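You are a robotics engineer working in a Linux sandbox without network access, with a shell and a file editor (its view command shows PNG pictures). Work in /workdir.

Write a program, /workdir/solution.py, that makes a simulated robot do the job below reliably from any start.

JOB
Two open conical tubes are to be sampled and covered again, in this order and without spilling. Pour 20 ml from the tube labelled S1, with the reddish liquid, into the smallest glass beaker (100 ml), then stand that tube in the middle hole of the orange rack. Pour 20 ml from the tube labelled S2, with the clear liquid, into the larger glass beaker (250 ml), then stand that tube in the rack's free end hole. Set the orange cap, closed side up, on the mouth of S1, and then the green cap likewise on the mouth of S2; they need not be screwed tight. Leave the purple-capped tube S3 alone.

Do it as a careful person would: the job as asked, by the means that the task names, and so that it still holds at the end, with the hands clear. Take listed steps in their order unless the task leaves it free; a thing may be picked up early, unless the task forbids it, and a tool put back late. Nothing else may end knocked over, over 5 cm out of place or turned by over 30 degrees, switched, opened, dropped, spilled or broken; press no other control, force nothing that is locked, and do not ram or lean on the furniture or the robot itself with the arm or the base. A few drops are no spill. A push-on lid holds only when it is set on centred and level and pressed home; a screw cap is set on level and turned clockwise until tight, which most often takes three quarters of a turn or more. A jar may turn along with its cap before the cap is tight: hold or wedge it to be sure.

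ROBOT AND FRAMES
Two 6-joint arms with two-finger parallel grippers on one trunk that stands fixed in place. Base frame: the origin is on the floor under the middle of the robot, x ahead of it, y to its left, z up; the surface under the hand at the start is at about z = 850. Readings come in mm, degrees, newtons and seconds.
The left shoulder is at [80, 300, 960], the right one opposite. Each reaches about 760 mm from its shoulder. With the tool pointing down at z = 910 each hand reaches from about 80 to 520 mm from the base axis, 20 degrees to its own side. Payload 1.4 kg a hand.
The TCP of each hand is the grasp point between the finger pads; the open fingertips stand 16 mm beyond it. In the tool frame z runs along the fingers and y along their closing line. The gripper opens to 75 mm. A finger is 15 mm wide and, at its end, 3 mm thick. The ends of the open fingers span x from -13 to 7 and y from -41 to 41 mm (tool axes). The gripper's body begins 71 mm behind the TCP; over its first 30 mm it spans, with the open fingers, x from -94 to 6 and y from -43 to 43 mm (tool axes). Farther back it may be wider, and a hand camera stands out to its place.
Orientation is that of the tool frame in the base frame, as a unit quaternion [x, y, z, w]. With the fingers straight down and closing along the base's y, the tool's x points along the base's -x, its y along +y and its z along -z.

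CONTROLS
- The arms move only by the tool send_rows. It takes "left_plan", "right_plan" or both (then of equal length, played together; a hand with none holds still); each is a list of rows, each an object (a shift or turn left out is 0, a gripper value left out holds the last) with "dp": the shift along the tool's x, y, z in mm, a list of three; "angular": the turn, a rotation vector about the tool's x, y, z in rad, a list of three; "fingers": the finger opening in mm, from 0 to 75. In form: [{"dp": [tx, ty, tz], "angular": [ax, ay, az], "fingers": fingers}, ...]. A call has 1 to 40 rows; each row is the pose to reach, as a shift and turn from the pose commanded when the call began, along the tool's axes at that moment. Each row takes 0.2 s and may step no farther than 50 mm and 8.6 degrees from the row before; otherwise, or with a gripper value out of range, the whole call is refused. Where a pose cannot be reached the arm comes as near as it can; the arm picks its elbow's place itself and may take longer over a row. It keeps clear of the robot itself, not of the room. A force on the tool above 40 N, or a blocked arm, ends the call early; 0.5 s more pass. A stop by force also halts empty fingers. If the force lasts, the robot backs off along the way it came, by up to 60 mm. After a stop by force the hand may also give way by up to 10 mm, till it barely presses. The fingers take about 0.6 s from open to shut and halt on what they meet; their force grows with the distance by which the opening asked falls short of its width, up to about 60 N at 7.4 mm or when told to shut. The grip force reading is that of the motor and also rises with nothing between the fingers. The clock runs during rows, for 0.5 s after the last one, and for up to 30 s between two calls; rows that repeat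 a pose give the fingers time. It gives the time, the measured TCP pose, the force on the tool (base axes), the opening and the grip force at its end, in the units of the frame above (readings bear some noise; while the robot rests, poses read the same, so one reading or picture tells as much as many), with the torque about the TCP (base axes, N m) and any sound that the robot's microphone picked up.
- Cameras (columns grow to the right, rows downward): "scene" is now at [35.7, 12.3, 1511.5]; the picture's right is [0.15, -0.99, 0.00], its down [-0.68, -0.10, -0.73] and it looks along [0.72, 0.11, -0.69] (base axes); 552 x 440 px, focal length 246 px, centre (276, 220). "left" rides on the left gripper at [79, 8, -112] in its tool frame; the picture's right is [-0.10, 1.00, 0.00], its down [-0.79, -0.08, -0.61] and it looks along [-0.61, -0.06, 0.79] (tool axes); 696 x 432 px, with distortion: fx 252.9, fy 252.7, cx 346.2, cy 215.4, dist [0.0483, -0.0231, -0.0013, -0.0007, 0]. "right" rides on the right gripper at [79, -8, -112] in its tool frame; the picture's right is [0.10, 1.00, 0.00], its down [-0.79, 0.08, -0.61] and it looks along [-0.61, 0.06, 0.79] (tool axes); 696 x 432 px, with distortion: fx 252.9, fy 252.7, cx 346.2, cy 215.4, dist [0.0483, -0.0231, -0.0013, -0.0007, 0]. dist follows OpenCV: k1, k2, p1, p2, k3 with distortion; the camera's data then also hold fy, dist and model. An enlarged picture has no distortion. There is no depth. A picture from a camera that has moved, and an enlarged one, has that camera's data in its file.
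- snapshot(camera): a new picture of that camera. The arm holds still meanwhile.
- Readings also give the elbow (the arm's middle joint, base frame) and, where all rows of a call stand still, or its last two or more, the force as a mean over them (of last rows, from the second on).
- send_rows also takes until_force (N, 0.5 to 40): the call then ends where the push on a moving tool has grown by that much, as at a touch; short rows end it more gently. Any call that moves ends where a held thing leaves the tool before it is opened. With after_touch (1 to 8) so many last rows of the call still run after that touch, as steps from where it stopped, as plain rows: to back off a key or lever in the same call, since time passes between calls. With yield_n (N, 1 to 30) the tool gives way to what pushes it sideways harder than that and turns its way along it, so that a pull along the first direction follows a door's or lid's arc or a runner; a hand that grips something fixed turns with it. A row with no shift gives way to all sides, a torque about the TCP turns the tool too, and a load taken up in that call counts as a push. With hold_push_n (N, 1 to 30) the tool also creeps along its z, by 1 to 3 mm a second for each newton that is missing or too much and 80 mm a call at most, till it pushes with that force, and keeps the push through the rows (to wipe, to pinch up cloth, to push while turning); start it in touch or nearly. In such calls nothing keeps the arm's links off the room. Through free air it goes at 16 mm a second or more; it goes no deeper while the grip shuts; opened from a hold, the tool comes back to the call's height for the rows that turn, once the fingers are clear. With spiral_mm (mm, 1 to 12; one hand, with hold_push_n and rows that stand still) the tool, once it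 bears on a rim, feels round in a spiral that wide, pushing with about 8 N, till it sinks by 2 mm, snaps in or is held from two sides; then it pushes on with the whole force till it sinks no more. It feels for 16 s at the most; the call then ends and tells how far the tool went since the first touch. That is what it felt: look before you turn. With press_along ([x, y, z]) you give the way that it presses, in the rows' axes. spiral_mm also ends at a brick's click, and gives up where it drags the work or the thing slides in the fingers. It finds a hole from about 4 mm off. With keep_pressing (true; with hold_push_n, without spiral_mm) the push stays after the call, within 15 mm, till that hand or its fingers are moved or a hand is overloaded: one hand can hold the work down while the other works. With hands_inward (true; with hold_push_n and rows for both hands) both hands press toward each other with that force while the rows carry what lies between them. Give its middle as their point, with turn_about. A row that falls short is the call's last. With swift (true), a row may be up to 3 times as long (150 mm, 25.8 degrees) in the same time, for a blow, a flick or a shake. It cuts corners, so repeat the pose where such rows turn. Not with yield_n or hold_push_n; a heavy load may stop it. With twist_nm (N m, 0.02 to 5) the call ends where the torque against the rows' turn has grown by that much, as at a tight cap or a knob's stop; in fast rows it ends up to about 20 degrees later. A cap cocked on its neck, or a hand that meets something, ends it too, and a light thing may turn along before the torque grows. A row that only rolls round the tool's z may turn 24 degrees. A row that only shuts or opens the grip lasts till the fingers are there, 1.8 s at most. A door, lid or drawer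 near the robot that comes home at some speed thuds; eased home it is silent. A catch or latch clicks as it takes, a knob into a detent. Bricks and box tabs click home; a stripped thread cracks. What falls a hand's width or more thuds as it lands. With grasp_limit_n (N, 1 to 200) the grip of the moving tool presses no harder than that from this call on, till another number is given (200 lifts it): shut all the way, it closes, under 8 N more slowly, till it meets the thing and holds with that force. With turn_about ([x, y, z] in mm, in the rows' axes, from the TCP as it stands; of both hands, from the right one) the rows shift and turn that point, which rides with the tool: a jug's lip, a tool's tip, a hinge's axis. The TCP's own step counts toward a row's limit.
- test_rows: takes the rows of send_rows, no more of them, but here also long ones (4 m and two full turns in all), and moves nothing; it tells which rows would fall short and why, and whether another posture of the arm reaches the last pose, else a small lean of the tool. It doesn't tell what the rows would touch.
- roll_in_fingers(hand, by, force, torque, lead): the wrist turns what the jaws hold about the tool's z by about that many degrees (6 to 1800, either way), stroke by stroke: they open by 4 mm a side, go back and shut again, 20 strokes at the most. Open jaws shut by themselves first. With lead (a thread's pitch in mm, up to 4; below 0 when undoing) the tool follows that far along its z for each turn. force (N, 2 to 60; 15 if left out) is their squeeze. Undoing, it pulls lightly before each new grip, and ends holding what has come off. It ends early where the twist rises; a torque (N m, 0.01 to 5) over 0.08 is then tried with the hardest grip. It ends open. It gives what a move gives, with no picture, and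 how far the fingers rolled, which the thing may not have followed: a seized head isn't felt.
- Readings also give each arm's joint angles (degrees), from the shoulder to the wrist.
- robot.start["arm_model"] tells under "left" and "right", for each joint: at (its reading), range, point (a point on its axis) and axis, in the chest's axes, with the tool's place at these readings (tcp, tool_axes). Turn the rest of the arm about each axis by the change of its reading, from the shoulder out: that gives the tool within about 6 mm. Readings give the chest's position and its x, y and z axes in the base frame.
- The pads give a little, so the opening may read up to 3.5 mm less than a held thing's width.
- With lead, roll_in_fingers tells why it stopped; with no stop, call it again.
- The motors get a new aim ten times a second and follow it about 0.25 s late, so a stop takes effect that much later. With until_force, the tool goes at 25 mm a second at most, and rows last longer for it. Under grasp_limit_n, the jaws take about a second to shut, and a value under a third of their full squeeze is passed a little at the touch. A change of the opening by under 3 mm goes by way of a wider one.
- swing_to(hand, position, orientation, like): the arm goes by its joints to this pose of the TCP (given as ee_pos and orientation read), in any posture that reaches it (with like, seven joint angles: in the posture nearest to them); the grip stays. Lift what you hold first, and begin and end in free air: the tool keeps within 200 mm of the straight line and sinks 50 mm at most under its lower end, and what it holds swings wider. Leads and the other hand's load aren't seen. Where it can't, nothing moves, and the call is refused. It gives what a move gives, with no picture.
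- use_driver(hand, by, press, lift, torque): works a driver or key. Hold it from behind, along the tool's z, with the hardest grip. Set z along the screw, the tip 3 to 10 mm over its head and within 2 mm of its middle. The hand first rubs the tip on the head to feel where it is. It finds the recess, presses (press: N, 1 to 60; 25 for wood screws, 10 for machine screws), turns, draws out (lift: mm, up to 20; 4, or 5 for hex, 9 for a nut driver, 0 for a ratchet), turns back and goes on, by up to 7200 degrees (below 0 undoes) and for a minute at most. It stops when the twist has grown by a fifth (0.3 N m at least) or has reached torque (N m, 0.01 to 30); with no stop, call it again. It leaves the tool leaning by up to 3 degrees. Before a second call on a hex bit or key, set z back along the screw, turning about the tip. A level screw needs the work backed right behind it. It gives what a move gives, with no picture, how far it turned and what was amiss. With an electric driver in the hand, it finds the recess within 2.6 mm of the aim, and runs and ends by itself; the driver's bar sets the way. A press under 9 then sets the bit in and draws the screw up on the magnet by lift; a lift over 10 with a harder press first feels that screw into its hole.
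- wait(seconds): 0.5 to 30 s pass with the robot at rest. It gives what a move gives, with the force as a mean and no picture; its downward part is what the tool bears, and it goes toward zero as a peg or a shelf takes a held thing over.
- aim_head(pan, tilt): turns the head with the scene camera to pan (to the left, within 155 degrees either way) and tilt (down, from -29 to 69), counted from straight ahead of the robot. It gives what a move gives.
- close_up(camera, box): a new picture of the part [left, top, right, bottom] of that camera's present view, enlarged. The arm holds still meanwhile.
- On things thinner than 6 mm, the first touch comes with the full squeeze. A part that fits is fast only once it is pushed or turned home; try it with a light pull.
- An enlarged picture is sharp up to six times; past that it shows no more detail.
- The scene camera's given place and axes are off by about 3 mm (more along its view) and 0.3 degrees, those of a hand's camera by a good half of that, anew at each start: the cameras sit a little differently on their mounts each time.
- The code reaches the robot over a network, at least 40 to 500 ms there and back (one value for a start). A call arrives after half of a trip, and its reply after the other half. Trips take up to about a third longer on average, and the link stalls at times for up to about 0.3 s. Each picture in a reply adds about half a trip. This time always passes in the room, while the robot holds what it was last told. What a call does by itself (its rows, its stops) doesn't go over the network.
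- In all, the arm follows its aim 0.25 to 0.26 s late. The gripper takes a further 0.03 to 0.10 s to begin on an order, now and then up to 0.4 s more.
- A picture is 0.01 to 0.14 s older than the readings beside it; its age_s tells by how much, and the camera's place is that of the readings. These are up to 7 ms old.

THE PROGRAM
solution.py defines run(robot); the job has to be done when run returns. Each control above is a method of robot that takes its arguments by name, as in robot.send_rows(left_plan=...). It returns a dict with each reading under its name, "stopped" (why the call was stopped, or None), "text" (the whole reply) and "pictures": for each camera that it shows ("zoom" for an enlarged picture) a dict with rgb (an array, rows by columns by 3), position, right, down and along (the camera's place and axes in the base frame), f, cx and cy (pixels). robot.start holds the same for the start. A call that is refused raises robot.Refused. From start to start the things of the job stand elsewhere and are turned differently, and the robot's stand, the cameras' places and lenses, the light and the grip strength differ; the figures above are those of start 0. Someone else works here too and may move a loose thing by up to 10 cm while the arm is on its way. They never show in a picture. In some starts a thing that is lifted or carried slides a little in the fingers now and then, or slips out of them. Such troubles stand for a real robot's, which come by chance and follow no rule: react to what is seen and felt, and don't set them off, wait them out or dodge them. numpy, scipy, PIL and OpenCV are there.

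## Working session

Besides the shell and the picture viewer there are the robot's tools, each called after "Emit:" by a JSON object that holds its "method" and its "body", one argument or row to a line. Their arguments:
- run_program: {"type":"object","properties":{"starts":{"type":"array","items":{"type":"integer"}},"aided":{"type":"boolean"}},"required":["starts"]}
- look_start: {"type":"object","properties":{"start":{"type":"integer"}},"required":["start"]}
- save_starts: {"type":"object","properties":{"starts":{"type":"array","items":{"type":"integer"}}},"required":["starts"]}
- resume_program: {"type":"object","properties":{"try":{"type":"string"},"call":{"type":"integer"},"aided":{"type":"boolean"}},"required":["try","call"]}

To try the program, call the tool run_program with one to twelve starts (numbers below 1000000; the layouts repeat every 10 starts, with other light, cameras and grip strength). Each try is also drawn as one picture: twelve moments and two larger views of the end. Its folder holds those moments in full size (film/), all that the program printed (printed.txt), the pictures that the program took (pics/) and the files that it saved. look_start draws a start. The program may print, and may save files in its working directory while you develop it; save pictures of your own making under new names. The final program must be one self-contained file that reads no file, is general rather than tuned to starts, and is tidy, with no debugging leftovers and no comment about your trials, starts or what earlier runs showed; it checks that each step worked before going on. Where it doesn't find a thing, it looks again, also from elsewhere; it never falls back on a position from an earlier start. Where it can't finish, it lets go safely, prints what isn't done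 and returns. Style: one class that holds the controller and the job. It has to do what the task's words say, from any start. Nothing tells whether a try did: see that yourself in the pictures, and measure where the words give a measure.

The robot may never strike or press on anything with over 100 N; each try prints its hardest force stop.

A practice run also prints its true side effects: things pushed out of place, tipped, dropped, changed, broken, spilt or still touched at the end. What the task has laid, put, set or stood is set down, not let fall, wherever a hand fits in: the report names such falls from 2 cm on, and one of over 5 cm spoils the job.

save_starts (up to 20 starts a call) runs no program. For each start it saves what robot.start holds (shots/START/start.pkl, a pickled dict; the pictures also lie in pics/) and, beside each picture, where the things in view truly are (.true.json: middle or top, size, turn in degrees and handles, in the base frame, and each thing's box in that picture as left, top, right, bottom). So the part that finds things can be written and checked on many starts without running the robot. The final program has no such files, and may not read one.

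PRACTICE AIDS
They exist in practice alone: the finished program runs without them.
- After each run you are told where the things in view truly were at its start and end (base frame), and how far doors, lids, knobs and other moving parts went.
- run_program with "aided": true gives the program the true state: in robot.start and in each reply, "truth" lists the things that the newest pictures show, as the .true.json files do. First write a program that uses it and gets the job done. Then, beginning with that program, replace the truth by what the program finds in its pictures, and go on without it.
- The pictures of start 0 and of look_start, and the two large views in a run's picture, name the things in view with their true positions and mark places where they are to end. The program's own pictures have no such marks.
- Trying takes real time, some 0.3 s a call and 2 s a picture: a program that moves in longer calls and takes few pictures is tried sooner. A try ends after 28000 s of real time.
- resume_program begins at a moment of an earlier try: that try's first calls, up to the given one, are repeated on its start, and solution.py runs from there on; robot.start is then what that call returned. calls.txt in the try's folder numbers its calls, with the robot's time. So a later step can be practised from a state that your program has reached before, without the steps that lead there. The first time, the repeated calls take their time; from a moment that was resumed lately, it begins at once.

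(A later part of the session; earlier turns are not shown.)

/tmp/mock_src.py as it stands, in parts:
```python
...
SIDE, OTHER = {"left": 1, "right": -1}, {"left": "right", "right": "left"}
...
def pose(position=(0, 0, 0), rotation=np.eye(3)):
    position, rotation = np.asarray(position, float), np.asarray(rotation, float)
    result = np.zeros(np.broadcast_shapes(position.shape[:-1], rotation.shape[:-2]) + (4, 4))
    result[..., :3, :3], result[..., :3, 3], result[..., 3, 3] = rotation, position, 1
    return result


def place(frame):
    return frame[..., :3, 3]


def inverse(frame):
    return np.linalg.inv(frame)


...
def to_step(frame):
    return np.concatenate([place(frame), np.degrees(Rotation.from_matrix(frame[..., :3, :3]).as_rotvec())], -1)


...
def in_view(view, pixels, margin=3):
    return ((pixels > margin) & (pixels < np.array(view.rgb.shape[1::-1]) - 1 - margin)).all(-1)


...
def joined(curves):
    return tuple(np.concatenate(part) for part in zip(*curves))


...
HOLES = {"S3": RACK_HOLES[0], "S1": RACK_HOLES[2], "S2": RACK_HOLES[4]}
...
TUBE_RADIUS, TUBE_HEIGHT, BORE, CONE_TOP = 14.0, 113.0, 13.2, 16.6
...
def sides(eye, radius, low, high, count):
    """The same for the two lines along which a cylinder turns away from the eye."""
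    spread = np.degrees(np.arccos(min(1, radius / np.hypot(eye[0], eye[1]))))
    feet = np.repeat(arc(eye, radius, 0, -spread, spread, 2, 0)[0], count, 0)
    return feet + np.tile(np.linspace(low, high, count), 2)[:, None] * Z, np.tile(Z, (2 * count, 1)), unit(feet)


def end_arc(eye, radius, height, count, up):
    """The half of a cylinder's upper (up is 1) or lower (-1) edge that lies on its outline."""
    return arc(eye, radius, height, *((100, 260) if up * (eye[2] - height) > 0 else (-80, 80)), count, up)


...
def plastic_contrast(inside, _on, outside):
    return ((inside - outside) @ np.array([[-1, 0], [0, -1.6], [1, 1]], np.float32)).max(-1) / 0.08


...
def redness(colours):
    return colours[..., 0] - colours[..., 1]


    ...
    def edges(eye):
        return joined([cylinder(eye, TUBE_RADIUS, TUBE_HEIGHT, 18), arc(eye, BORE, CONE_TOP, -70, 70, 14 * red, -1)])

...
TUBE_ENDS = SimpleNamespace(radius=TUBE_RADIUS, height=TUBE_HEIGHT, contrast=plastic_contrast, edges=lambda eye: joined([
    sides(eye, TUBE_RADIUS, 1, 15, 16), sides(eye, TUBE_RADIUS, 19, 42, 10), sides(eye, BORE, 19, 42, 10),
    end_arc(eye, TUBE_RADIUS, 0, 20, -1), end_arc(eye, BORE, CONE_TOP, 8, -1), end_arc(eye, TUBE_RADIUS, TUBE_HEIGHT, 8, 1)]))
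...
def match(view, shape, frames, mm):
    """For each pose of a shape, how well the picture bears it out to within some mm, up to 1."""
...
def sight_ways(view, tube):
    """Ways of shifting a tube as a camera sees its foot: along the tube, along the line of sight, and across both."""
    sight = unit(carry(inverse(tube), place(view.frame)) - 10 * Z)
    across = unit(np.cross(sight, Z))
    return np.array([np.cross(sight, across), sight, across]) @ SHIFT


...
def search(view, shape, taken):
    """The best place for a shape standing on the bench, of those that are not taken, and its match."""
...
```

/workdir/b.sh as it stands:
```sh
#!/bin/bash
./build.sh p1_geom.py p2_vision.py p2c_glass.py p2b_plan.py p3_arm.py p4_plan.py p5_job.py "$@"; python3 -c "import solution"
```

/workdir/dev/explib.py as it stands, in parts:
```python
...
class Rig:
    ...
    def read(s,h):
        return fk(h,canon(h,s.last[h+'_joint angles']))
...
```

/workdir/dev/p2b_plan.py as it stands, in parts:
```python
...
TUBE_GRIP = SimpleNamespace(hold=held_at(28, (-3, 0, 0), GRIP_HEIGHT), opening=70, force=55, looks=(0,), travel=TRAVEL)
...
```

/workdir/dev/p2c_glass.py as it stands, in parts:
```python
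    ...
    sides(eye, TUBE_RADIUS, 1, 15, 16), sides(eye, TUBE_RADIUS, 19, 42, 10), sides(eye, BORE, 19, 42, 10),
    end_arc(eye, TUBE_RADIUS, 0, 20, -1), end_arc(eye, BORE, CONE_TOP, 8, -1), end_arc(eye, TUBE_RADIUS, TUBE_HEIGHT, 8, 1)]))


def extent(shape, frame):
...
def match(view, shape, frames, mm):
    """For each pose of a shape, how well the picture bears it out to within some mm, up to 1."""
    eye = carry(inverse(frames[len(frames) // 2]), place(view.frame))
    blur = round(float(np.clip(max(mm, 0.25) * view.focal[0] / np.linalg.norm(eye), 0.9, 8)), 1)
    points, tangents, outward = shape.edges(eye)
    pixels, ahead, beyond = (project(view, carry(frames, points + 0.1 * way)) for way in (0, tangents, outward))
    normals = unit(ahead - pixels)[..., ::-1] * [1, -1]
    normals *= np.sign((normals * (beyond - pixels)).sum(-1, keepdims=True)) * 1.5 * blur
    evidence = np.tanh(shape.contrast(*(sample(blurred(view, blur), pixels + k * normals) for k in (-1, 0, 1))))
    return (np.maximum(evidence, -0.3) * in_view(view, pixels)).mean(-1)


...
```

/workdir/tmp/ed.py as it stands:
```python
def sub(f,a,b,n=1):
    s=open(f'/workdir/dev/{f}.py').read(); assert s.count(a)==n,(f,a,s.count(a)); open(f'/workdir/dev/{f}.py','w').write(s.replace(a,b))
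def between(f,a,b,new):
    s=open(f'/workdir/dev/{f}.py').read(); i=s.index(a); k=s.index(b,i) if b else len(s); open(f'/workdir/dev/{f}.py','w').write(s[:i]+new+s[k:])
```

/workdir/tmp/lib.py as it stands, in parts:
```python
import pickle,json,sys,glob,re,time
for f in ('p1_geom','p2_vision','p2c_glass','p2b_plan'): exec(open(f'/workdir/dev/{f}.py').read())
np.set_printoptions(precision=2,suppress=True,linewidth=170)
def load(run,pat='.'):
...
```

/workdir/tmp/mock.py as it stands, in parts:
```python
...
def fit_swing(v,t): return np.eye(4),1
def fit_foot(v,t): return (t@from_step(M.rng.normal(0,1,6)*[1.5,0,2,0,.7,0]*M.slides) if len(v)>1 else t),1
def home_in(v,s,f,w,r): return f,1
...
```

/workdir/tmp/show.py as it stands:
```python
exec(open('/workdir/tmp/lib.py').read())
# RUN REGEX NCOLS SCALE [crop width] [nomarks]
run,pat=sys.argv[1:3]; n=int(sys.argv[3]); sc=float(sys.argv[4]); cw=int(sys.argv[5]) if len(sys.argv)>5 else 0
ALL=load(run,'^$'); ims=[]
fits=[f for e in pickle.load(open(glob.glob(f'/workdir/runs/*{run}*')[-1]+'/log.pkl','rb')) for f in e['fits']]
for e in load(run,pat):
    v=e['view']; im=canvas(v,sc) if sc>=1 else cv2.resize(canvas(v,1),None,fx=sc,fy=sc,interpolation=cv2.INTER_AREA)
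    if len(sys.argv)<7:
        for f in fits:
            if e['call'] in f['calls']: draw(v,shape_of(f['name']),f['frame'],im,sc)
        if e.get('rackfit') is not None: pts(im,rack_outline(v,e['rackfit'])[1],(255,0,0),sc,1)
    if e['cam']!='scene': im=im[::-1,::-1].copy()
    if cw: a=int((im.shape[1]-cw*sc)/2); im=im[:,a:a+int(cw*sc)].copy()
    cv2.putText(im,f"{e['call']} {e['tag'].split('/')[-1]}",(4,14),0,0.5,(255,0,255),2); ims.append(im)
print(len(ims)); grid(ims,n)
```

View /workdir/tmp/m.png

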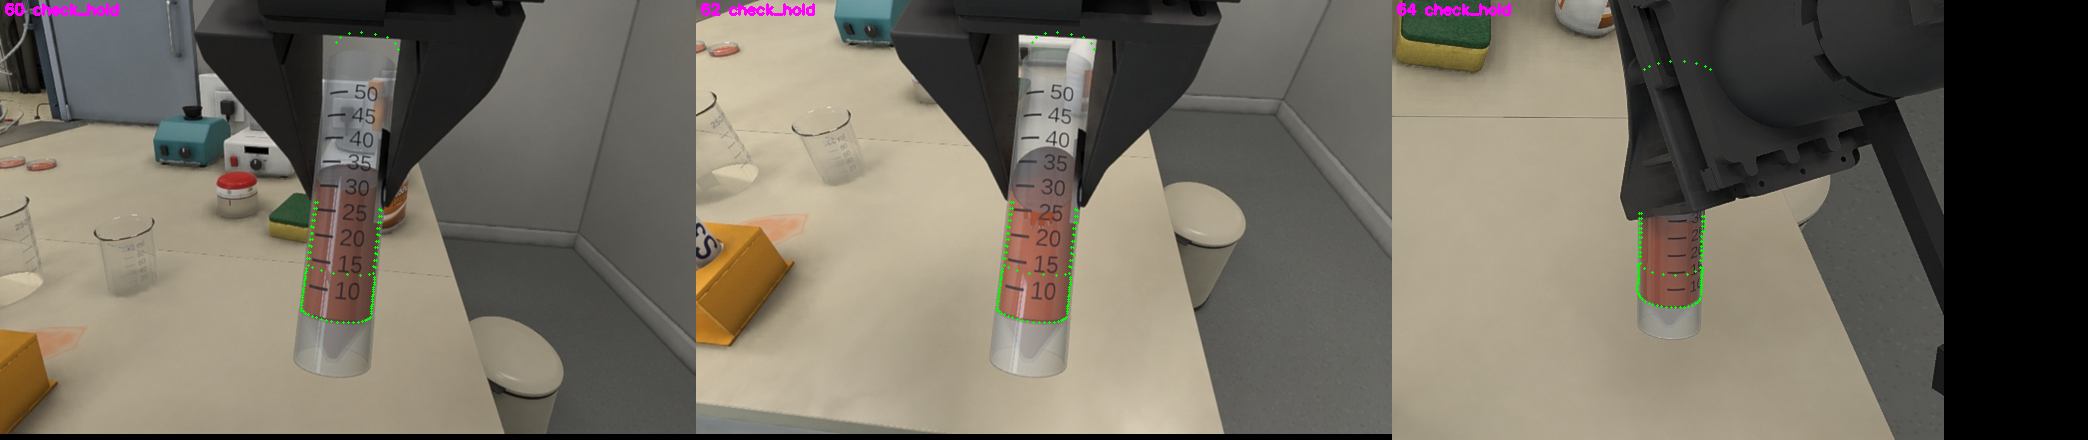

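```bash
cd /workdir && cat tmp/s3.py; ls runs; python3 - <<'E'
exec(open('/workdir/tmp/lib.py').read())
for r in ('016_start','017_start','018_start35','018_start30','020_start41'):
  for run in glob.glob(f'/workdir/runs/*{r}*'):
    L=pickle.load(open(run+'/log.pkl','rb'))
    print(run,[(e['call'],e['cam'][0],e['tag'].split('/')[-1][:6]) for e in L if 'call' in e and any(v in HOLES for v in e['load'].values()) and e['zoom'] and re.search('check_hold|side|at56|tipped|has_slid',e['tag'])])
E
```

```text
exec(open('/workdir/tmp/lib.py').read())
def mk(edges,k=1): return SimpleNamespace(radius=14,height=113,contrast=lambda *a:plastic_contrast(*a)/k,edges=lambda eye: joined(edges(eye)))
SC=[mk(lambda e:[sides(e,14,1,42,20),end_arc(e,14,0,20,-1)]),
    mk(lambda e:[sides(e,14,1,36,20),sides(e,14,90,112,16),end_arc(e,14,0,14,-1)]),
    mk(lambda e:[sides(e,14,1,16,20),sides(e,14,90,112,16),end_arc(e,14,0,14,-1)],2)]
OW=[TUBE_ENDS,mk(lambda e:[sides(e,14,1,15,16),end_arc(e,14,0,20,-1),end_arc(e,BORE,CONE_TOP,8,-1),end_arc(e,14,113,8,1)]),
    mk(lambda e:[sides(e,14,1,15,16),sides(e,14,19,42,10),sides(e,13.2,19,42,10),end_arc(e,14,0,20,-1),end_arc(e,BORE,CONE_TOP,8,-1),end_arc(e,14,113,8,1)])]
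for run in sys.argv[1:]:
    A=load(run,r"z .*check_hold \['S")
    for k in range(0,len(A)-2,3):
        L=A[k:k+2]; e=A[k+2]; h=L[0]['cam']; T=e['tool'][h]@TUBE_GRIP.hold; o=''
        los=unit(carry(inverse(T),place(e['view'].frame))-30*Z); a=unit(np.cross(los,Z)); W=np.array([np.r_[a,0,0,0],np.r_[np.cross(los,a),0,0,0],[0,0,0,0,.7,0]])
        sw=[]
        for sh in SC[:1]:
            F,s=home_in([e['view']],sh,T,W,14); sw.append(to_step(inverse(T)@F)[4]); o+=f' {s:.2f} {sw[-1]:4.1f}'
        mount=inverse(L[-1]['tool'][h])@L[-1]['view'].frame
        own=[SimpleNamespace(**{**vars(x['view']),'frame':mount}) for x in L]
        H0=TUBE_GRIP.hold@pose(rotation=turn(Y,sw[-1])); los=unit(carry(inverse(H0),place(mount))-8*Z); W=np.array([np.r_[np.cross(los,Y),0,0,0],np.r_[los*.7,0,0,0],[0,.5,0,0,0,0]])
        for sh in OW:
            H,s=home_in(own,sh,H0,W[:2],18); H,s=home_in(own,sh,H,W*[[.5],[2],[1]],4); D=inverse(TUBE_GRIP.hold)@H
            o+=f' | {s:.2f} {place(D).round(1)}'.ljust(28)
        print(run[2:],L[0]['call'],L[0]['load'][h],o)
    L=pickle.load(open(glob.glob(f'/workdir/runs/*{run}*')[-1]+'/log.pkl','rb'))
    for e in L:
        if 'see_load' in e['tag'] and e['fits'] and e['fits'][0]['name'][0]=='S': pass
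        if 'see_load' in e['tag'] and not e['zoom'] and e['cam']=='left':
            h=next(h for h in SIDE if e['load'][h])
            if e['load'][h] in HOLES: print('   see',e['call'],to_step(inverse(TUBE_GRIP.hold)@e['hold'][h]).round(1))
002_start0
003_start0
004_start0
005_start0
006_start0
006_start1
006_start7
007_start7
008_start7
009_start7
010_start20
010_start21
010_start22
010_start23
010_start24
010_start25
010_start26
010_start28
010_start29
011_start7
012_start7
013_start7
014_start7
015_start30
015_start35
016_start30
016_start35
017_start30
017_start37
018_start30
018_start35
019_start41
020_start41
/workdir/runs/016_start30 [(59, 'r', 'check_'), (61, 'r', 'check_'), (78, 'r', 'tipped'), (82, 'r', 'check_'), (84, 'r', 'check_'), (96, 'r', 'tipped'), (100, 'r', 'check_'), (102, 'r', 'check_'), (114, 'r', 'tipped'), (118, 'r', 'check_'), (120, 'r', 'check_'), (184, 'l', 'check_'), (186, 'l', 'check_'), (198, 'l', 'tipped'), (202, 'l', 'check_'), (204, 'l', 'check_'), (211, 'l', 'tipped'), (215, 'l', 'check_'), (217, 'l', 'check_'), (224, 'l', 'tipped'), (228, 'l', 'check_'), (230, 'l', 'check_')]
/workdir/runs/016_start35 [(59, 'r', 'check_'), (61, 'r', 'check_'), (78, 'r', 'tipped'), (82, 'r', 'check_'), (84, 'r', 'check_')]
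/workdir/runs/017_start37 [(60, 'r', 'check_'), (62, 'r', 'check_'), (63, 's', 'side'), (72, 's', 'at56'), (80, 's', 'tipped'), (113, 's', 'tipped'), (146, 's', 'tipped'), (179, 's', 'tipped'), (190, 'r', 'check_'), (192, 'r', 'check_')]
/workdir/runs/017_start30 [(59, 'l', 'check_'), (61, 'l', 'check_'), (62, 's', 'side'), (71, 's', 'at56'), (75, 's', 'tipped'), (79, 'l', 'check_'), (81, 'l', 'check_'), (88, 's', 'tipped'), (92, 'l', 'check_'), (94, 'l', 'check_'), (101, 's', 'tipped'), (105, 'l', 'check_'), (107, 'l', 'check_'), (114, 's', 'tipped'), (118, 'l', 'check_'), (120, 'l', 'check_'), (124, 's', 'at56'), (128, 's', 'tipped'), (132, 'l', 'check_'), (134, 'l', 'check_'), (141, 's', 'tipped'), (145, 'l', 'check_'), (147, 'l', 'check_'), (154, 's', 'tipped'), (158, 'l', 'check_'), (160, 'l', 'check_'), (167, 's', 'tipped'), (171, 'l', 'check_'), (173, 'l', 'check_'), (177, 's', 'at56'), (181, 's', 'tipped'), (185, 'l', 'check_'), (187, 'l', 'check_'), (194, 's', 'tipped'), (198, 'l', 'check_'), (200, 'l', 'check_'), (207, 's', 'tipped'), (211, 'l', 'check_'), (213, 'l', 'check_'), (220, 's', 'tipped'), (224, 'l', 'check_'), (226, 'l', 'check_'), (230, 's', 'at56'), (234, 's', 'tipped'), (238, 'l', 'check_'), (240, 'l', 'check_'), (247, 's', 'tipped'), (251, 'l', 'check_'), (253, 'l', 'check_'), (260, 's', 'tipped'), (264, 'l', 'check_'), (266, 'l', 'check_'), (273, 's', 'tipped'), (277, 'l', 'check_'), (279, 'l', 'check_'), (283, 's', 'at56'), (287, 's', 'tipped'), (291, 'l', 'check_'), (293, 'l', 'check_')]
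/workdir/runs/018_start35 [(61, 'r', 'check_'), (63, 'r', 'check_'), (65, 's', 'check_'), (75, 'r', 'has_sl'), (82, 'r', 'check_'), (84, 'r', 'check_'), (86, 's', 'check_'), (90, 'r', 'has_sl'), (97, 'r', 'check_'), (99, 'r', 'check_'), (101, 's', 'check_'), (161, 'r', 'check_'), (163, 'r', 'check_'), (165, 's', 'check_'), (249, 'l', 'check_'), (251, 'l', 'check_'), (253, 's', 'check_'), (263, 'l', 'has_sl'), (270, 'l', 'check_'), (272, 'l', 'check_'), (274, 's', 'check_'), (278, 'l', 'has_sl'), (285, 'l', 'check_'), (287, 'l', 'check_'), (289, 's', 'check_')]
/workdir/runs/018_start30 [(58, 'r', 'check_'), (60, 'r', 'check_'), (62, 's', 'check_'), (72, 'r', 'has_sl'), (79, 'r', 'check_'), (81, 'r', 'check_'), (83, 's', 'check_'), (87, 'r', 'has_sl'), (94, 'r', 'check_'), (96, 'r', 'check_'), (98, 's', 'check_'), (167, 'l', 'check_'), (169, 'l', 'check_'), (171, 's', 'check_'), (181, 'l', 'has_sl'), (188, 'l', 'check_'), (190, 'l', 'check_'), (192, 's', 'check_'), (196, 'l', 'has_sl'), (203, 'l', 'check_'), (205, 'l', 'check_'), (207, 's', 'check_')]
/workdir/runs/020_start41 [(60, 'r', 'check_'), (62, 'r', 'check_'), (64, 's', 'check_')]
```

```bash
cd /workdir && cat > tmp/s4.py <<'E'
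exec(open('/workdir/tmp/lib.py').read())
def mk(edges,contrast=plastic_contrast): return SimpleNamespace(radius=14,height=113,contrast=contrast,edges=lambda eye: joined(edges(eye)))
def pale(i,o_,o): return np.minimum(plastic_contrast(i,o_,o),(0.22-redness(i))/0.06)
SK=mk(lambda e:[sides(e,14,1,15,16),end_arc(e,14,0,20,-1)],pale)
BELOW=mk(lambda e:[sides(e,14,-14,-3,12)])
def prof(views,T):
    ways=sight_ways(views[0],T); out=[]
    for z in range(-22,23,2):
        F,s=home_in(views,TUBE_ENDS,T@pose(z*Z),np.array([1.2*ways[1],.5*ways[2],.25*ways[0]]),3)
        m=lambda sh:np.mean([match(v,sh,F[None],.3)[0] for v in views])
        out.append((place(inverse(T)@F)@ways[0][:3]/ways[0][2],s,m(SK),m(BELOW)))
    return np.array(out)
for run in sys.argv[1:]:
    A=load(run,r"z .*check_hold \['S"); own=[e for e in A if e['cam']!='scene']; S=[]
    for k in range(0,min(len(own)-1,14),2):
        L=own[k:k+2]; h=L[0]['cam']; mount=inverse(L[-1]['tool'][h])@L[-1]['view'].frame
        S.append((L[0],[SimpleNamespace(**{**vars(x['view']),'frame':mount}) for x in L],TUBE_GRIP.hold))
    for e in A:
        if e['cam']=='scene': h=next(h for h in SIDE if e['load'][h]); S.append((e,[e['view']],e['tool'][h]@TUBE_GRIP.hold))
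    for e,views,T in S:
        P=prof(views,T); o=''
        for sc in (P[:,1],P[:,1]-.4*P[:,3],.5*P[:,1]+.5*P[:,2]-.3*P[:,3]):
            i=sc.argmax(); far=np.abs(P[:,0]-P[i,0])>6; j=np.where(far,sc,-9).argmax(); o+=f' | {P[i,0]:5.1f} {sc[i]:.2f} ({P[j,0]:5.1f} {sc[j]-sc[i]:.2f})'
        print(run[2:],e['call'],e['cam'][0],[v for v in e['load'].values() if v][0],o)
E
time python3 tmp/s4.py 016_start30 016_start35 017_start37 017_start30 018_start35 018_start30 020_start41
```

```text
6_start30 59 r S1  |   0.8 0.80 ( 17.6 -0.08) |   0.8 0.79 ( -7.1 -0.29) |   0.8 0.80 ( 17.1 -0.26)
6_start30 82 r S1  |   0.8 0.81 ( 17.4 -0.05) |   0.8 0.80 ( -8.2 -0.29) |   0.8 0.81 ( 17.4 -0.26)
6_start30 100 r S1  |   0.8 0.82 ( 17.2 -0.07) |   0.8 0.81 ( -6.9 -0.29) |   0.8 0.81 ( 17.2 -0.26)
6_start30 118 r S1  |   0.7 0.83 ( 17.1 -0.08) |   0.7 0.82 ( -6.9 -0.29) |   0.7 0.82 ( 17.1 -0.27)
6_start30 184 l S2  |   0.1 0.79 ( 16.6 -0.09) |   0.1 0.78 ( -6.9 -0.25) |   0.1 0.80 (  7.1 -0.27)
6_start30 202 l S2  |   0.2 0.79 ( 17.8 -0.09) |   0.2 0.78 ( -6.9 -0.24) |   0.2 0.80 (  6.9 -0.27)
6_start30 215 l S2  |   0.1 0.79 ( 16.4 -0.10) |   0.1 0.78 ( -6.9 -0.26) |   0.1 0.81 (  7.1 -0.27)
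6_start35 59 r S1  |  -0.4 0.83 ( 16.4 -0.07) |  -0.4 0.82 ( -6.9 -0.26) |  -0.4 0.82 (  7.9 -0.30)
6_start35 82 r S1  |   7.8 0.80 ( 15.0 -0.13) |   7.8 0.80 (  1.1 -0.23) |   7.8 0.82 ( 15.0 -0.27)
7_start37 60 r S1  |   2.2 0.85 ( 19.1 -0.09) |   2.2 0.84 ( -4.9 -0.30) |   2.2 0.84 (  9.7 -0.31)
7_start37 190 r S1  |   2.2 0.85 ( 19.0 -0.11) |   2.2 0.84 ( -4.9 -0.30) |   2.2 0.84 (  9.9 -0.30)
7_start30 59 l S2  |  -0.8 0.78 ( 15.4 -0.07) |  -0.8 0.77 ( -6.9 -0.22) |  -0.8 0.79 (  6.3 -0.27)
7_start30 79 l S2  |  -0.8 0.79 ( 15.3 -0.08) |  -0.8 0.78 ( -6.9 -0.23) |  -0.8 0.80 (  6.3 -0.27)
7_start30 92 l S2  |  -0.8 0.79 ( 15.3 -0.08) |  -0.8 0.78 ( -6.9 -0.23) |  -0.8 0.80 (  6.2 -0.27)
7_start30 105 l S2  |  -0.8 0.79 ( 15.5 -0.08) |  -0.8 0.78 ( -6.9 -0.23) |  -0.8 0.80 (  6.0 -0.27)
7_start30 118 l S2  |  -0.8 0.79 ( 15.4 -0.07) |  -0.8 0.78 ( -6.9 -0.23) |  -0.8 0.81 (  5.6 -0.26)
7_start30 132 l S2  |  -0.7 0.79 ( 15.3 -0.07) |  -0.7 0.78 ( -6.9 -0.22) |  -0.7 0.80 (  5.7 -0.26)
7_start30 145 l S2  |  -0.7 0.79 ( 15.8 -0.07) |  -0.7 0.78 ( -6.9 -0.22) |  -0.7 0.80 (  6.2 -0.27)
8_start35 61 r S1  |  -1.3 0.84 ( 15.5 -0.09) |  -1.3 0.83 ( -8.9 -0.29) |  -1.3 0.83 (  4.9 -0.27)
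8_start35 82 r S1  |   2.3 0.84 ( 19.3 -0.12) |   2.3 0.83 ( -4.9 -0.29) |   2.3 0.84 ( 10.0 -0.29)
8_start35 97 r S1  |   6.0 0.82 ( 12.9 -0.12) |   6.0 0.81 ( -0.9 -0.27) |   6.0 0.83 ( 12.9 -0.26)
8_start35 161 r S1  |   9.9 0.76 ( 22.7 -0.10) |   5.9 0.71 ( 13.0 -0.12) |   9.9 0.72 (  3.1 -0.20)
8_start35 249 l S2  |   1.5 0.80 ( 17.7 -0.10) |   1.5 0.79 ( -4.9 -0.25) |   1.5 0.82 (  8.3 -0.27)
8_start35 270 l S2  |   3.8 0.78 ( 10.9 -0.08) |   3.8 0.77 ( -2.9 -0.25) |   3.8 0.81 ( 10.9 -0.27)
8_start35 285 l S2  |   7.2 0.78 ( 14.9 -0.08) |   7.2 0.77 (  1.1 -0.21) |   7.2 0.81 ( 14.9 -0.28)
8_start35 65 s S1  |   3.8 0.64 ( 21.6 -0.11) |   3.8 0.54 ( -4.7 -0.10) |   3.6 0.55 ( -4.7 -0.19)
8_start35 86 s S1  |   7.5 0.57 ( 20.9 -0.13) |   7.5 0.49 ( -2.3 -0.12) |   7.5 0.48 ( 20.9 -0.06)
8_start35 101 s S1  |   9.2 0.34 ( 23.7 -0.01) |  21.5 0.31 (  9.2 -0.03) |  23.7 0.30 (  9.2 -0.06)
8_start35 165 s S1  |  15.4 0.58 (  5.3 -0.16) |  15.4 0.50 (  5.3 -0.08) |  15.4 0.59 ( 22.0 -0.22)
8_start35 253 s S2  |   5.0 0.83 ( 12.4 -0.20) |   4.8 0.75 ( -3.0 -0.15) |   4.8 0.79 ( -3.0 -0.26)
8_start35 274 s S2  |   7.8 0.82 (  1.6 -0.18) |   7.6 0.76 ( -0.4 -0.17) |   7.6 0.81 ( -0.4 -0.29)
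8_start35 289 s S2  |  11.4 0.76 (  3.5 -0.15) |   9.6 0.69 (  3.5 -0.08) |  10.5 0.77 (  3.5 -0.22)
8_start30 58 r S1  |   1.9 0.81 ( 18.2 -0.12) |   1.9 0.80 ( -4.9 -0.27) |   1.9 0.81 (  9.4 -0.28)
8_start30 79 r S1  |   2.0 0.81 ( 18.6 -0.07) |   2.0 0.81 ( -4.9 -0.26) |   2.0 0.81 (  9.0 -0.28)
8_start30 94 r S1  |   2.0 0.82 ( 18.5 -0.09) |   2.0 0.81 ( -4.9 -0.27) |   2.0 0.81 (  9.4 -0.28)
8_start30 167 l S2  |  -0.1 0.78 ( 16.3 -0.07) |  -0.1 0.77 ( -6.9 -0.24) |  -0.1 0.79 (  7.0 -0.26)
8_start30 188 l S2  |  -0.1 0.80 ( 16.5 -0.07) |  -0.1 0.79 ( -6.9 -0.25) |  -0.1 0.81 (  7.0 -0.27)
8_start30 203 l S2  |  -0.1 0.80 ( 16.3 -0.06) |  -0.1 0.79 ( -6.9 -0.25) |  -0.1 0.81 (  6.9 -0.26)
8_start30 62 s S1  |   5.0 0.82 ( 12.1 -0.17) |   5.0 0.73 ( -2.8 -0.15) |   5.0 0.75 ( -2.8 -0.23)
8_start30 83 s S1  |   6.4 0.83 ( -0.4 -0.18) |   5.6 0.72 ( -0.4 -0.09) |   5.6 0.76 ( -0.4 -0.18)
8_start30 98 s S1  |   5.8 0.85 ( 23.5 -0.19) |   5.6 0.76 ( -2.4 -0.15) |   5.6 0.79 ( -2.4 -0.25)
8_start30 171 s S2  |   6.1 0.79 ( -0.3 -0.16) |   6.1 0.68 ( -0.3 -0.06) |   5.7 0.75 ( -0.3 -0.17)
8_start30 192 s S2  |   6.1 0.78 ( -0.5 -0.16) |   5.5 0.69 ( -0.5 -0.07) |   5.5 0.76 ( -0.5 -0.18)
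8_start30 207 s S2  |   4.7 0.76 ( -4.2 -0.18) |   3.7 0.66 ( -4.2 -0.10) |   3.7 0.71 ( -4.2 -0.21)
0_start41 60 r S1  |  -0.5 0.84 ( 16.2 -0.11) |  -0.5 0.83 ( -6.9 -0.26) |  -0.5 0.83 (  6.9 -0.30)
0_start41 64 s S1  |   3.3 0.83 ( 20.4 -0.03) |   3.2 0.80 ( -4.8 -0.24) |   3.2 0.81 ( 19.2 -0.28)
real	2m52.071s
user	2m49.939s
sys	0m7.257s
```

```bash
cd /workdir && python3 - <<'E'
exec(open('tmp/ed.py').read())
sub('p2c_glass','''    return (np.maximum(evidence, -0.3) * in_view(view, pixels)).mean(-1)
''','''    against = match(view, shape.lacks, frames, mm) if hasattr(shape, "lacks") else 0
    return (np.maximum(evidence, -0.3) * in_view(view, pixels)).mean(-1) - 0.4 * against
''')
sub('p2c_glass','''end_arc(eye, TUBE_RADIUS, TUBE_HEIGHT, 8, 1)]))
''','''end_arc(eye, TUBE_RADIUS, TUBE_HEIGHT, 8, 1)]))
TUBE_ENDS.lacks = SimpleNamespace(contrast=plastic_contrast, edges=lambda eye: sides(eye, TUBE_RADIUS, -15, -6, 8))
''')
E
cat > tmp/s5.py <<'E'
exec(open('/workdir/tmp/lib.py').read())
for run in sys.argv[1:]:
    A=load(run,r"z .*check_hold \['S"); own=[e for e in A if e['cam']!='scene']
    for k in range(0,min(len(own)-1,10),2):
        L=own[k:k+2]; h=L[0]['cam']; mount=inverse(L[-1]['tool'][h])@L[-1]['view'].frame
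        sc=[e for e in A if e['cam']=='scene' and e['call']==L[1]['call']+2]; S,s0=np.eye(4),0
        t=time.time()
        if sc: S,s0=fit_swing(sc[0]['view'],sc[0]['tool'][h]@TUBE_GRIP.hold)
        H,s=fit_foot([SimpleNamespace(**{**vars(x['view']),'frame':mount}) for x in L],TUBE_GRIP.hold@S)
        print(run[2:],L[0]['call'],L[0]['load'][h],f'{s0:.2f} {s:.2f}',to_step(inverse(TUBE_GRIP.hold)@H).round(1),f'{time.time()-t:.1f}s')
E
python3 tmp/s5.py 016_start30 016_start35 017_start37 018_start35 018_start30 020_start41
```

```text
6_start30 59 S1 0.00 0.79 [-0.9  0.7  1.   0.  -0.   0. ] 0.3s
6_start30 82 S1 0.00 0.81 [-0.7  0.4  0.9  0.  -0.   0. ] 0.3s
6_start30 100 S1 0.00 0.81 [-0.4  0.3  0.9  0.  -0.   0. ] 0.3s
6_start30 118 S1 0.00 0.82 [-0.8  0.2  1.   0.  -0.   0. ] 0.3s
6_start30 184 S2 0.00 0.78 [-0.9 -0.5  0.4  0.  -0.   0. ] 0.3s
6_start35 59 S1 0.00 0.81 [-0.8  1.1 -0.1  0.  -0.   0. ] 0.3s
6_start35 82 S1 0.00 0.80 [ 1.1  0.8  7.4  0.  -0.   0. ] 0.3s
7_start37 60 S1 0.00 0.84 [-1.4  0.5  2.6  0.  -0.   0. ] 0.3s
7_start37 190 S1 0.00 0.85 [-1.5  0.6  2.6  0.  -0.   0. ] 0.3s
8_start35 61 S1 0.77 0.84 [ 0.1  0.7 -1.2  0.  -0.9  0. ] 0.4s
8_start35 82 S1 0.74 0.83 [ 1.2  0.7  2.5  0.  -2.  -0. ] 0.4s
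8_start35 97 S1 0.72 0.81 [-0.8  0.6  6.7  0.  -1.7 -0. ] 0.5s
8_start35 161 S1 0.64 0.75 [ 1.1  0.6 10.  -0.  -2.6  0. ] 0.5s
8_start35 249 S2 0.84 0.79 [ 0.2 -0.2  1.5 -0.  -1.6  0. ] 0.6s
8_start30 58 S1 0.81 0.80 [ 1.1  0.9  1.6 -0.  -0.4  0. ] 0.5s
8_start30 79 S1 0.79 0.81 [ 0.6  0.4  1.9 -0.  -0.8 -0. ] 0.5s
8_start30 94 S1 0.83 0.82 [-0.1  0.3  2.  -0.  -0.1  0. ] 0.5s
8_start30 167 S2 0.77 0.77 [-0.2  0.1  0.  -0.  -0.7  0. ] 0.5s
8_start30 188 S2 0.77 0.79 [ 0.1 -0.3 -0.   0.  -0.7  0. ] 0.5s
0_start41 60 S1 0.82 0.83 [-1.7  1.2 -0.1  0.   0.4 -0. ] 0.5s
```

```bash
cd /workdir && ./b.sh dbg.py e11.py
```

```text
(no output)
```

Emit:
{"method": "run_program", "body": {
  "starts": [41],
  "aided": true
}}

```text
start 41: the program crashed; ended at 310 s after 206 calls; force stops 0; side effects: sample/cap is still touched; picture: runs/021_start41/film.png
truly, at the start (base frame, mm): sample tube middle [504.0, -146.0, 906.0], turned -13.0 degrees; beaker middle [588.0, -86.0, 886.0], turned -41.0 degrees; tube rack hole 3 top [430.0, 0.0, 854.0], turned -90.0 degrees; sample tube middle [623.0, 158.0, 906.0], turned 54.0 degrees; beaker middle [555.0, 37.0, 898.0], turned 23.0 degrees; tube rack hole 1 top [430.0, 84.0, 854.0], turned -90.0 degrees; tube cap middle [460.0, 180.0, 856.0], turned -90.0 degrees; tube cap middle [480.0, 250.0, 856.0], turned -90.0 degrees; sample tube middle [430.0, -84.0, 910.0], turned -90.0 degrees; tube cap middle [430.0, -84.0, 964.0], turned -90.0 degrees; tube rack middle [430.0, 0.0, 877.0], turned -90.0 degrees; tip drawer middle [575.0, 500.0, 716.0], slid to 0.0 (shut 0.0, open 380.0); sponge middle [750.0, -240.0, 866.0]; lab cleaner bottle trigger middle [743.0, -345.0, 1030.0], turned to -0.0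 degrees (shut 0.0, open 20.0); lab cleaner bottle middle [770.0, -360.0, 962.0], turned -30.0 degrees; pipette stand middle [740.0, 500.0, 959.0], turned -90.0 degrees
truly, at the end (base frame, mm): sample tube middle [443.0, -4.0, 918.0], turned -75.0 degrees; beaker middle [588.0, -86.0, 886.0], turned -41.0 degrees; tube rack hole 3 top [442.0, -3.0, 854.0], turned -92.0 degrees; sample tube middle [623.0, 158.0, 906.0], turned 54.0 degrees; beaker middle [555.0, 37.0, 898.0], turned 23.0 degrees; tube rack hole 1 top [445.0, 81.0, 854.0], turned -92.0 degrees; tube cap middle [441.0, -4.0, 976.0], turned -72.0 degrees; tube cap middle [480.0, 250.0, 856.0], turned -90.0 degrees; tube cap middle [439.0, -87.0, 964.0], turned -92.0 degrees; tube rack middle [442.0, -3.0, 877.0], turned -92.0 degrees; sample tube middle [439.0, -87.0, 910.0], turned -92.0 degrees; dial middle [780.0, -130.0, 898.0], turned to 0.0 degrees (shut 0.0, open 355.0); kitchen timer middle [780.0, -130.0, 867.0], turned -90.0 degrees; sponge middle [750.0, -240.0, 866.0]
truly, parts that move: tip drawer slides from 0 (shut) to 380 (open) mm: 0 at the start, 0 to 0 on the way, 0 at the end; lab cleaner bottle trigger turns from 0 (shut) to 20 (open) degrees: -0 at the start, -0 to -0 on the way, -0 at the end; dial turns from 0 (shut) to 355 (open) degrees: 0 at the start, 0 to 0 on the way, 0 at the end; pipette plunger slides from 0 (shut) to 14 (open) mm: -0 at the start, -0 to -0 on the way, -0 at the end

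139   80 S1 0.56 d [ 0.   0.8  0.4  0.8 -0.7] lean 0.9 miss [0.7 0.7 4. ]
145   86 S1 0.56 d [-0.4 -0.3  0.1 -0.1  0.4] lean 0.4 miss [-0.2  0.   4.8]
151 ENTER 8.6 [-1.8, -1.1, -0.8]
185 99 inspect l top 0.95 d [ 1.6  0.2 -5.7  0.2 -1.6] err [ 2.   1.4 -5.4] 0
185 INSPECT S1 [ 1.6  0.2 -5.7] 1.6
195 111 spot l orange cap 0.81 d [-0.6 -3.4 -3. ] err [ 1.3  1.4 -3.2] 0
200 114 spot l orange cap 0.83 d [ 0.4 -0.2  1.5] err [ 1.3  0.9 -1.7] 0
202 116 spot l orange cap 0.81 d [ 0.4 -0.1 -0.3] err [ 1.4  0.5 -2.1] 0
216 121 take left orange cap True 34.0 13.3
224   126 orange 0.60 d [-0.7 -0.7  1.9  1.1  1. ] lean 2.0 top 0.92 [-0.2  0.1] miss [-0.7 -2.2 25.1]
230   132 orange 0.68 d [-0.2  0.   0.2 -1.2  0. ] lean 0.1 top 0.86 [-0.3  0. ] miss [0.8 0.5 3.1]
235   137 orange 0.68 d [ 0.2  0.  -0.1  0.2  0. ] lean 0.6 top 0.87 [-0.1  0. ] miss [-0.3 -0.3  3.4]
240 ENTER 2.7 [-4.4, 3.1, 2.2]
240   142 orange 0.69 d [ 0.2 -0.  -0.1 -0.2 -0.1] lean 0.9 top 0.80 [ 0.4 -0.9] miss [-0.5  0.5 -3.1]
252   151 orange 0.69 d [ 0.   0.   0.  -0.2  0.1] lean 0.6 top 0.87 [ 0.6 -1.3] miss [-1.1  0.1  4. ]
256   156 orange 0.68 d [-0.1 -0.1 -0.   0.6  0.1] lean 1.2 top 0.87 [ 0.3 -0.9] miss [-1.5 -0.   4.7]
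263   163 orange 0.66 d [-0.1 -0.   0.  -0.   0. ] lean 1.8 top 0.83 [-0.3 -0.7] miss [-1.7 -0.2  4.1]
274   174 orange 0.66 d [ 0.1  0.   0.1 -0.5 -0. ] lean 2.9 top 0.71 [-1.4 -1.3] miss [-2.4 -0.2  4.5]
280 DIP [-2.5 -0.5 -2.3] [-3.5, 2.0, 0.1]
280   179 orange 0.68 d [-0.1  0.  -0.  -0.4  0.1] lean 2.2 top 0.71 [-2.4 -1.4] miss [-1.5 -0.4 -3. ]
290   187 orange 0.67 d [ 0.1  0.1 -0.1  0.7  0. ] lean 0.9 top 0.84 [-0.2 -0.8] miss [-1.3  0.6  5.5]
296   193 orange 0.66 d [-0.3 -0.   0.   0.2  0.1] lean 1.2 top 0.83 [-0.2 -0.8] miss [-1.4  0.5  3.4]
304   201 orange 0.67 d [ 0.5 -0.  -0.1 -0.6 -0.2] lean 1.6 top 0.79 [-0.6 -0.6] miss [-1.8  0.3  4.5]
309   201 orange 0.67 d [ 0.5 -0.  -0.1 -0.6 -0.2] lean 1.6 top 0.79 [-0.6 -0.6] miss None
Traceback (most recent call last):
  File "solution.py", line 1447, in run
    j.settle(h,T,place(a.hold),.55); m=j.see_load(h,'S1'); goal=place(j.tool(h)@a.hold)-m
                                                                ~~~~~~~~~~~~~~~~~~~~~~~^~
TypeError: unsupported operand type(s) for -: 'float' and 'NoneType'
```

```bash
cd /workdir && cat runs/021_start41/printed.txt | head -24; python3 tmp/show.py 021_start41 "z .*see_load \['orange" 6 0.62 420
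```

```text
40 calib left 6 [  0.5  -0.5   0.1  -4.8   1.2  -0.3 -18.7   1.5   0.8  -1.1   0.   -0.6  -0.2  -0.2  -0.1]
69 calib right 6 [-0.6 -0.6  0.  -0.6  1.5 -2.6 -6.1 11.  -0.6  2.1  0.3 -1.7 -0.4  0.3  0.2]
85 48 spot r S1 0.73 d [-0.6  2.7  0.2] err [-1.1 -0.6  0.8] 0
92 51 spot r S1 0.74 d [ 1.4  0.1 -1.1] err [-1.   0.7 -0.3] 0
106 58 take right S1 True 27.3 52.3
117 60 HOLD 0.84 [-1.7 -0.6  0.3  1. ] swing 0.83
131   73 S1 0.59 d [ 0.2  0.3 -0.   0.3 -0.7] lean 0.1 miss [ 0.   0.7 19.7]
139   80 S1 0.56 d [ 0.   0.8  0.4  0.8 -0.7] lean 0.9 miss [0.7 0.7 4. ]
145   86 S1 0.56 d [-0.4 -0.3  0.1 -0.1  0.4] lean 0.4 miss [-0.2  0.   4.8]
151 ENTER 8.6 [-1.8, -1.1, -0.8]
185 99 inspect l top 0.95 d [ 1.6  0.2 -5.7  0.2 -1.6] err [ 2.   1.4 -5.4] 0
185 INSPECT S1 [ 1.6  0.2 -5.7] 1.6
195 111 spot l orange cap 0.81 d [-0.6 -3.4 -3. ] err [ 1.3  1.4 -3.2] 0
200 114 spot l orange cap 0.83 d [ 0.4 -0.2  1.5] err [ 1.3  0.9 -1.7] 0
202 116 spot l orange cap 0.81 d [ 0.4 -0.1 -0.3] err [ 1.4  0.5 -2.1] 0
216 121 take left orange cap True 34.0 13.3
224   126 orange 0.60 d [-0.7 -0.7  1.9  1.1  1. ] lean 2.0 top 0.92 [-0.2  0.1] miss [-0.7 -2.2 25.1]
230   132 orange 0.68 d [-0.2  0.   0.2 -1.2  0. ] lean 0.1 top 0.86 [-0.3  0. ] miss [0.8 0.5 3.1]
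235   137 orange 0.68 d [ 0.2  0.  -0.1  0.2  0. ] lean 0.6 top 0.87 [-0.1  0. ] miss [-0.3 -0.3  3.4]
240 ENTER 2.7 [-4.4, 3.1, 2.2]
240   142 orange 0.69 d [ 0.2 -0.  -0.1 -0.2 -0.1] lean 0.9 top 0.80 [ 0.4 -0.9] miss [-0.5  0.5 -3.1]
252   151 orange 0.69 d [ 0.   0.   0.  -0.2  0.1] lean 0.6 top 0.87 [ 0.6 -1.3] miss [-1.1  0.1  4. ]
256   156 orange 0.68 d [-0.1 -0.1 -0.   0.6  0.1] lean 1.2 top 0.87 [ 0.3 -0.9] miss [-1.5 -0.   4.7]
263   163 orange 0.66 d [-0.1 -0.   0.  -0.   0. ] lean 1.8 top 0.83 [-0.3 -0.7] miss [-1.7 -0.2  4.1]
0Traceback (most recent call last):
  File "/workdir/tmp/show.py", line 15, in <module>
    print(len(ims)); grid(ims,n)
                     ~~~~^^^^^^^
  File "<string>", line 22, in grid
ValueError: max() iterable argument is empty
```

View /workdir/tmp/m.png

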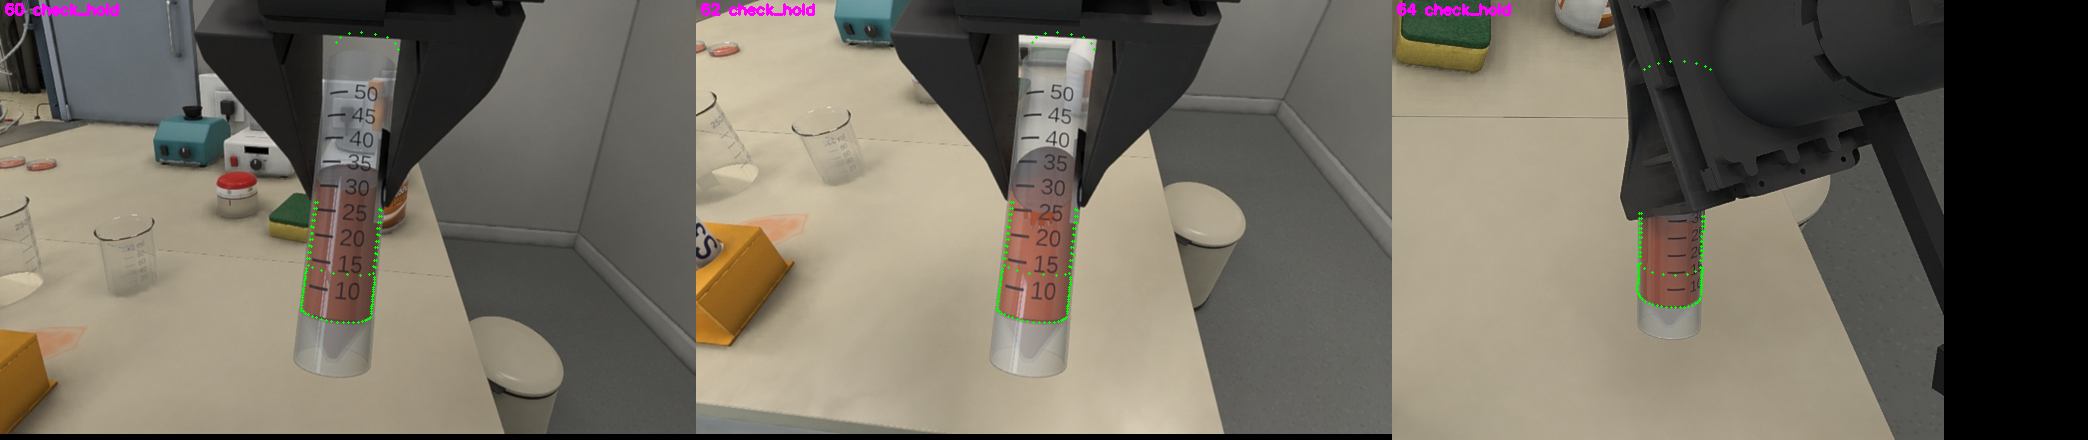

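```bash
cd /workdir && python3 tmp/show.py 021_start41 "z .*orange cap" 6 0.62 420 x
```

```text
24
```

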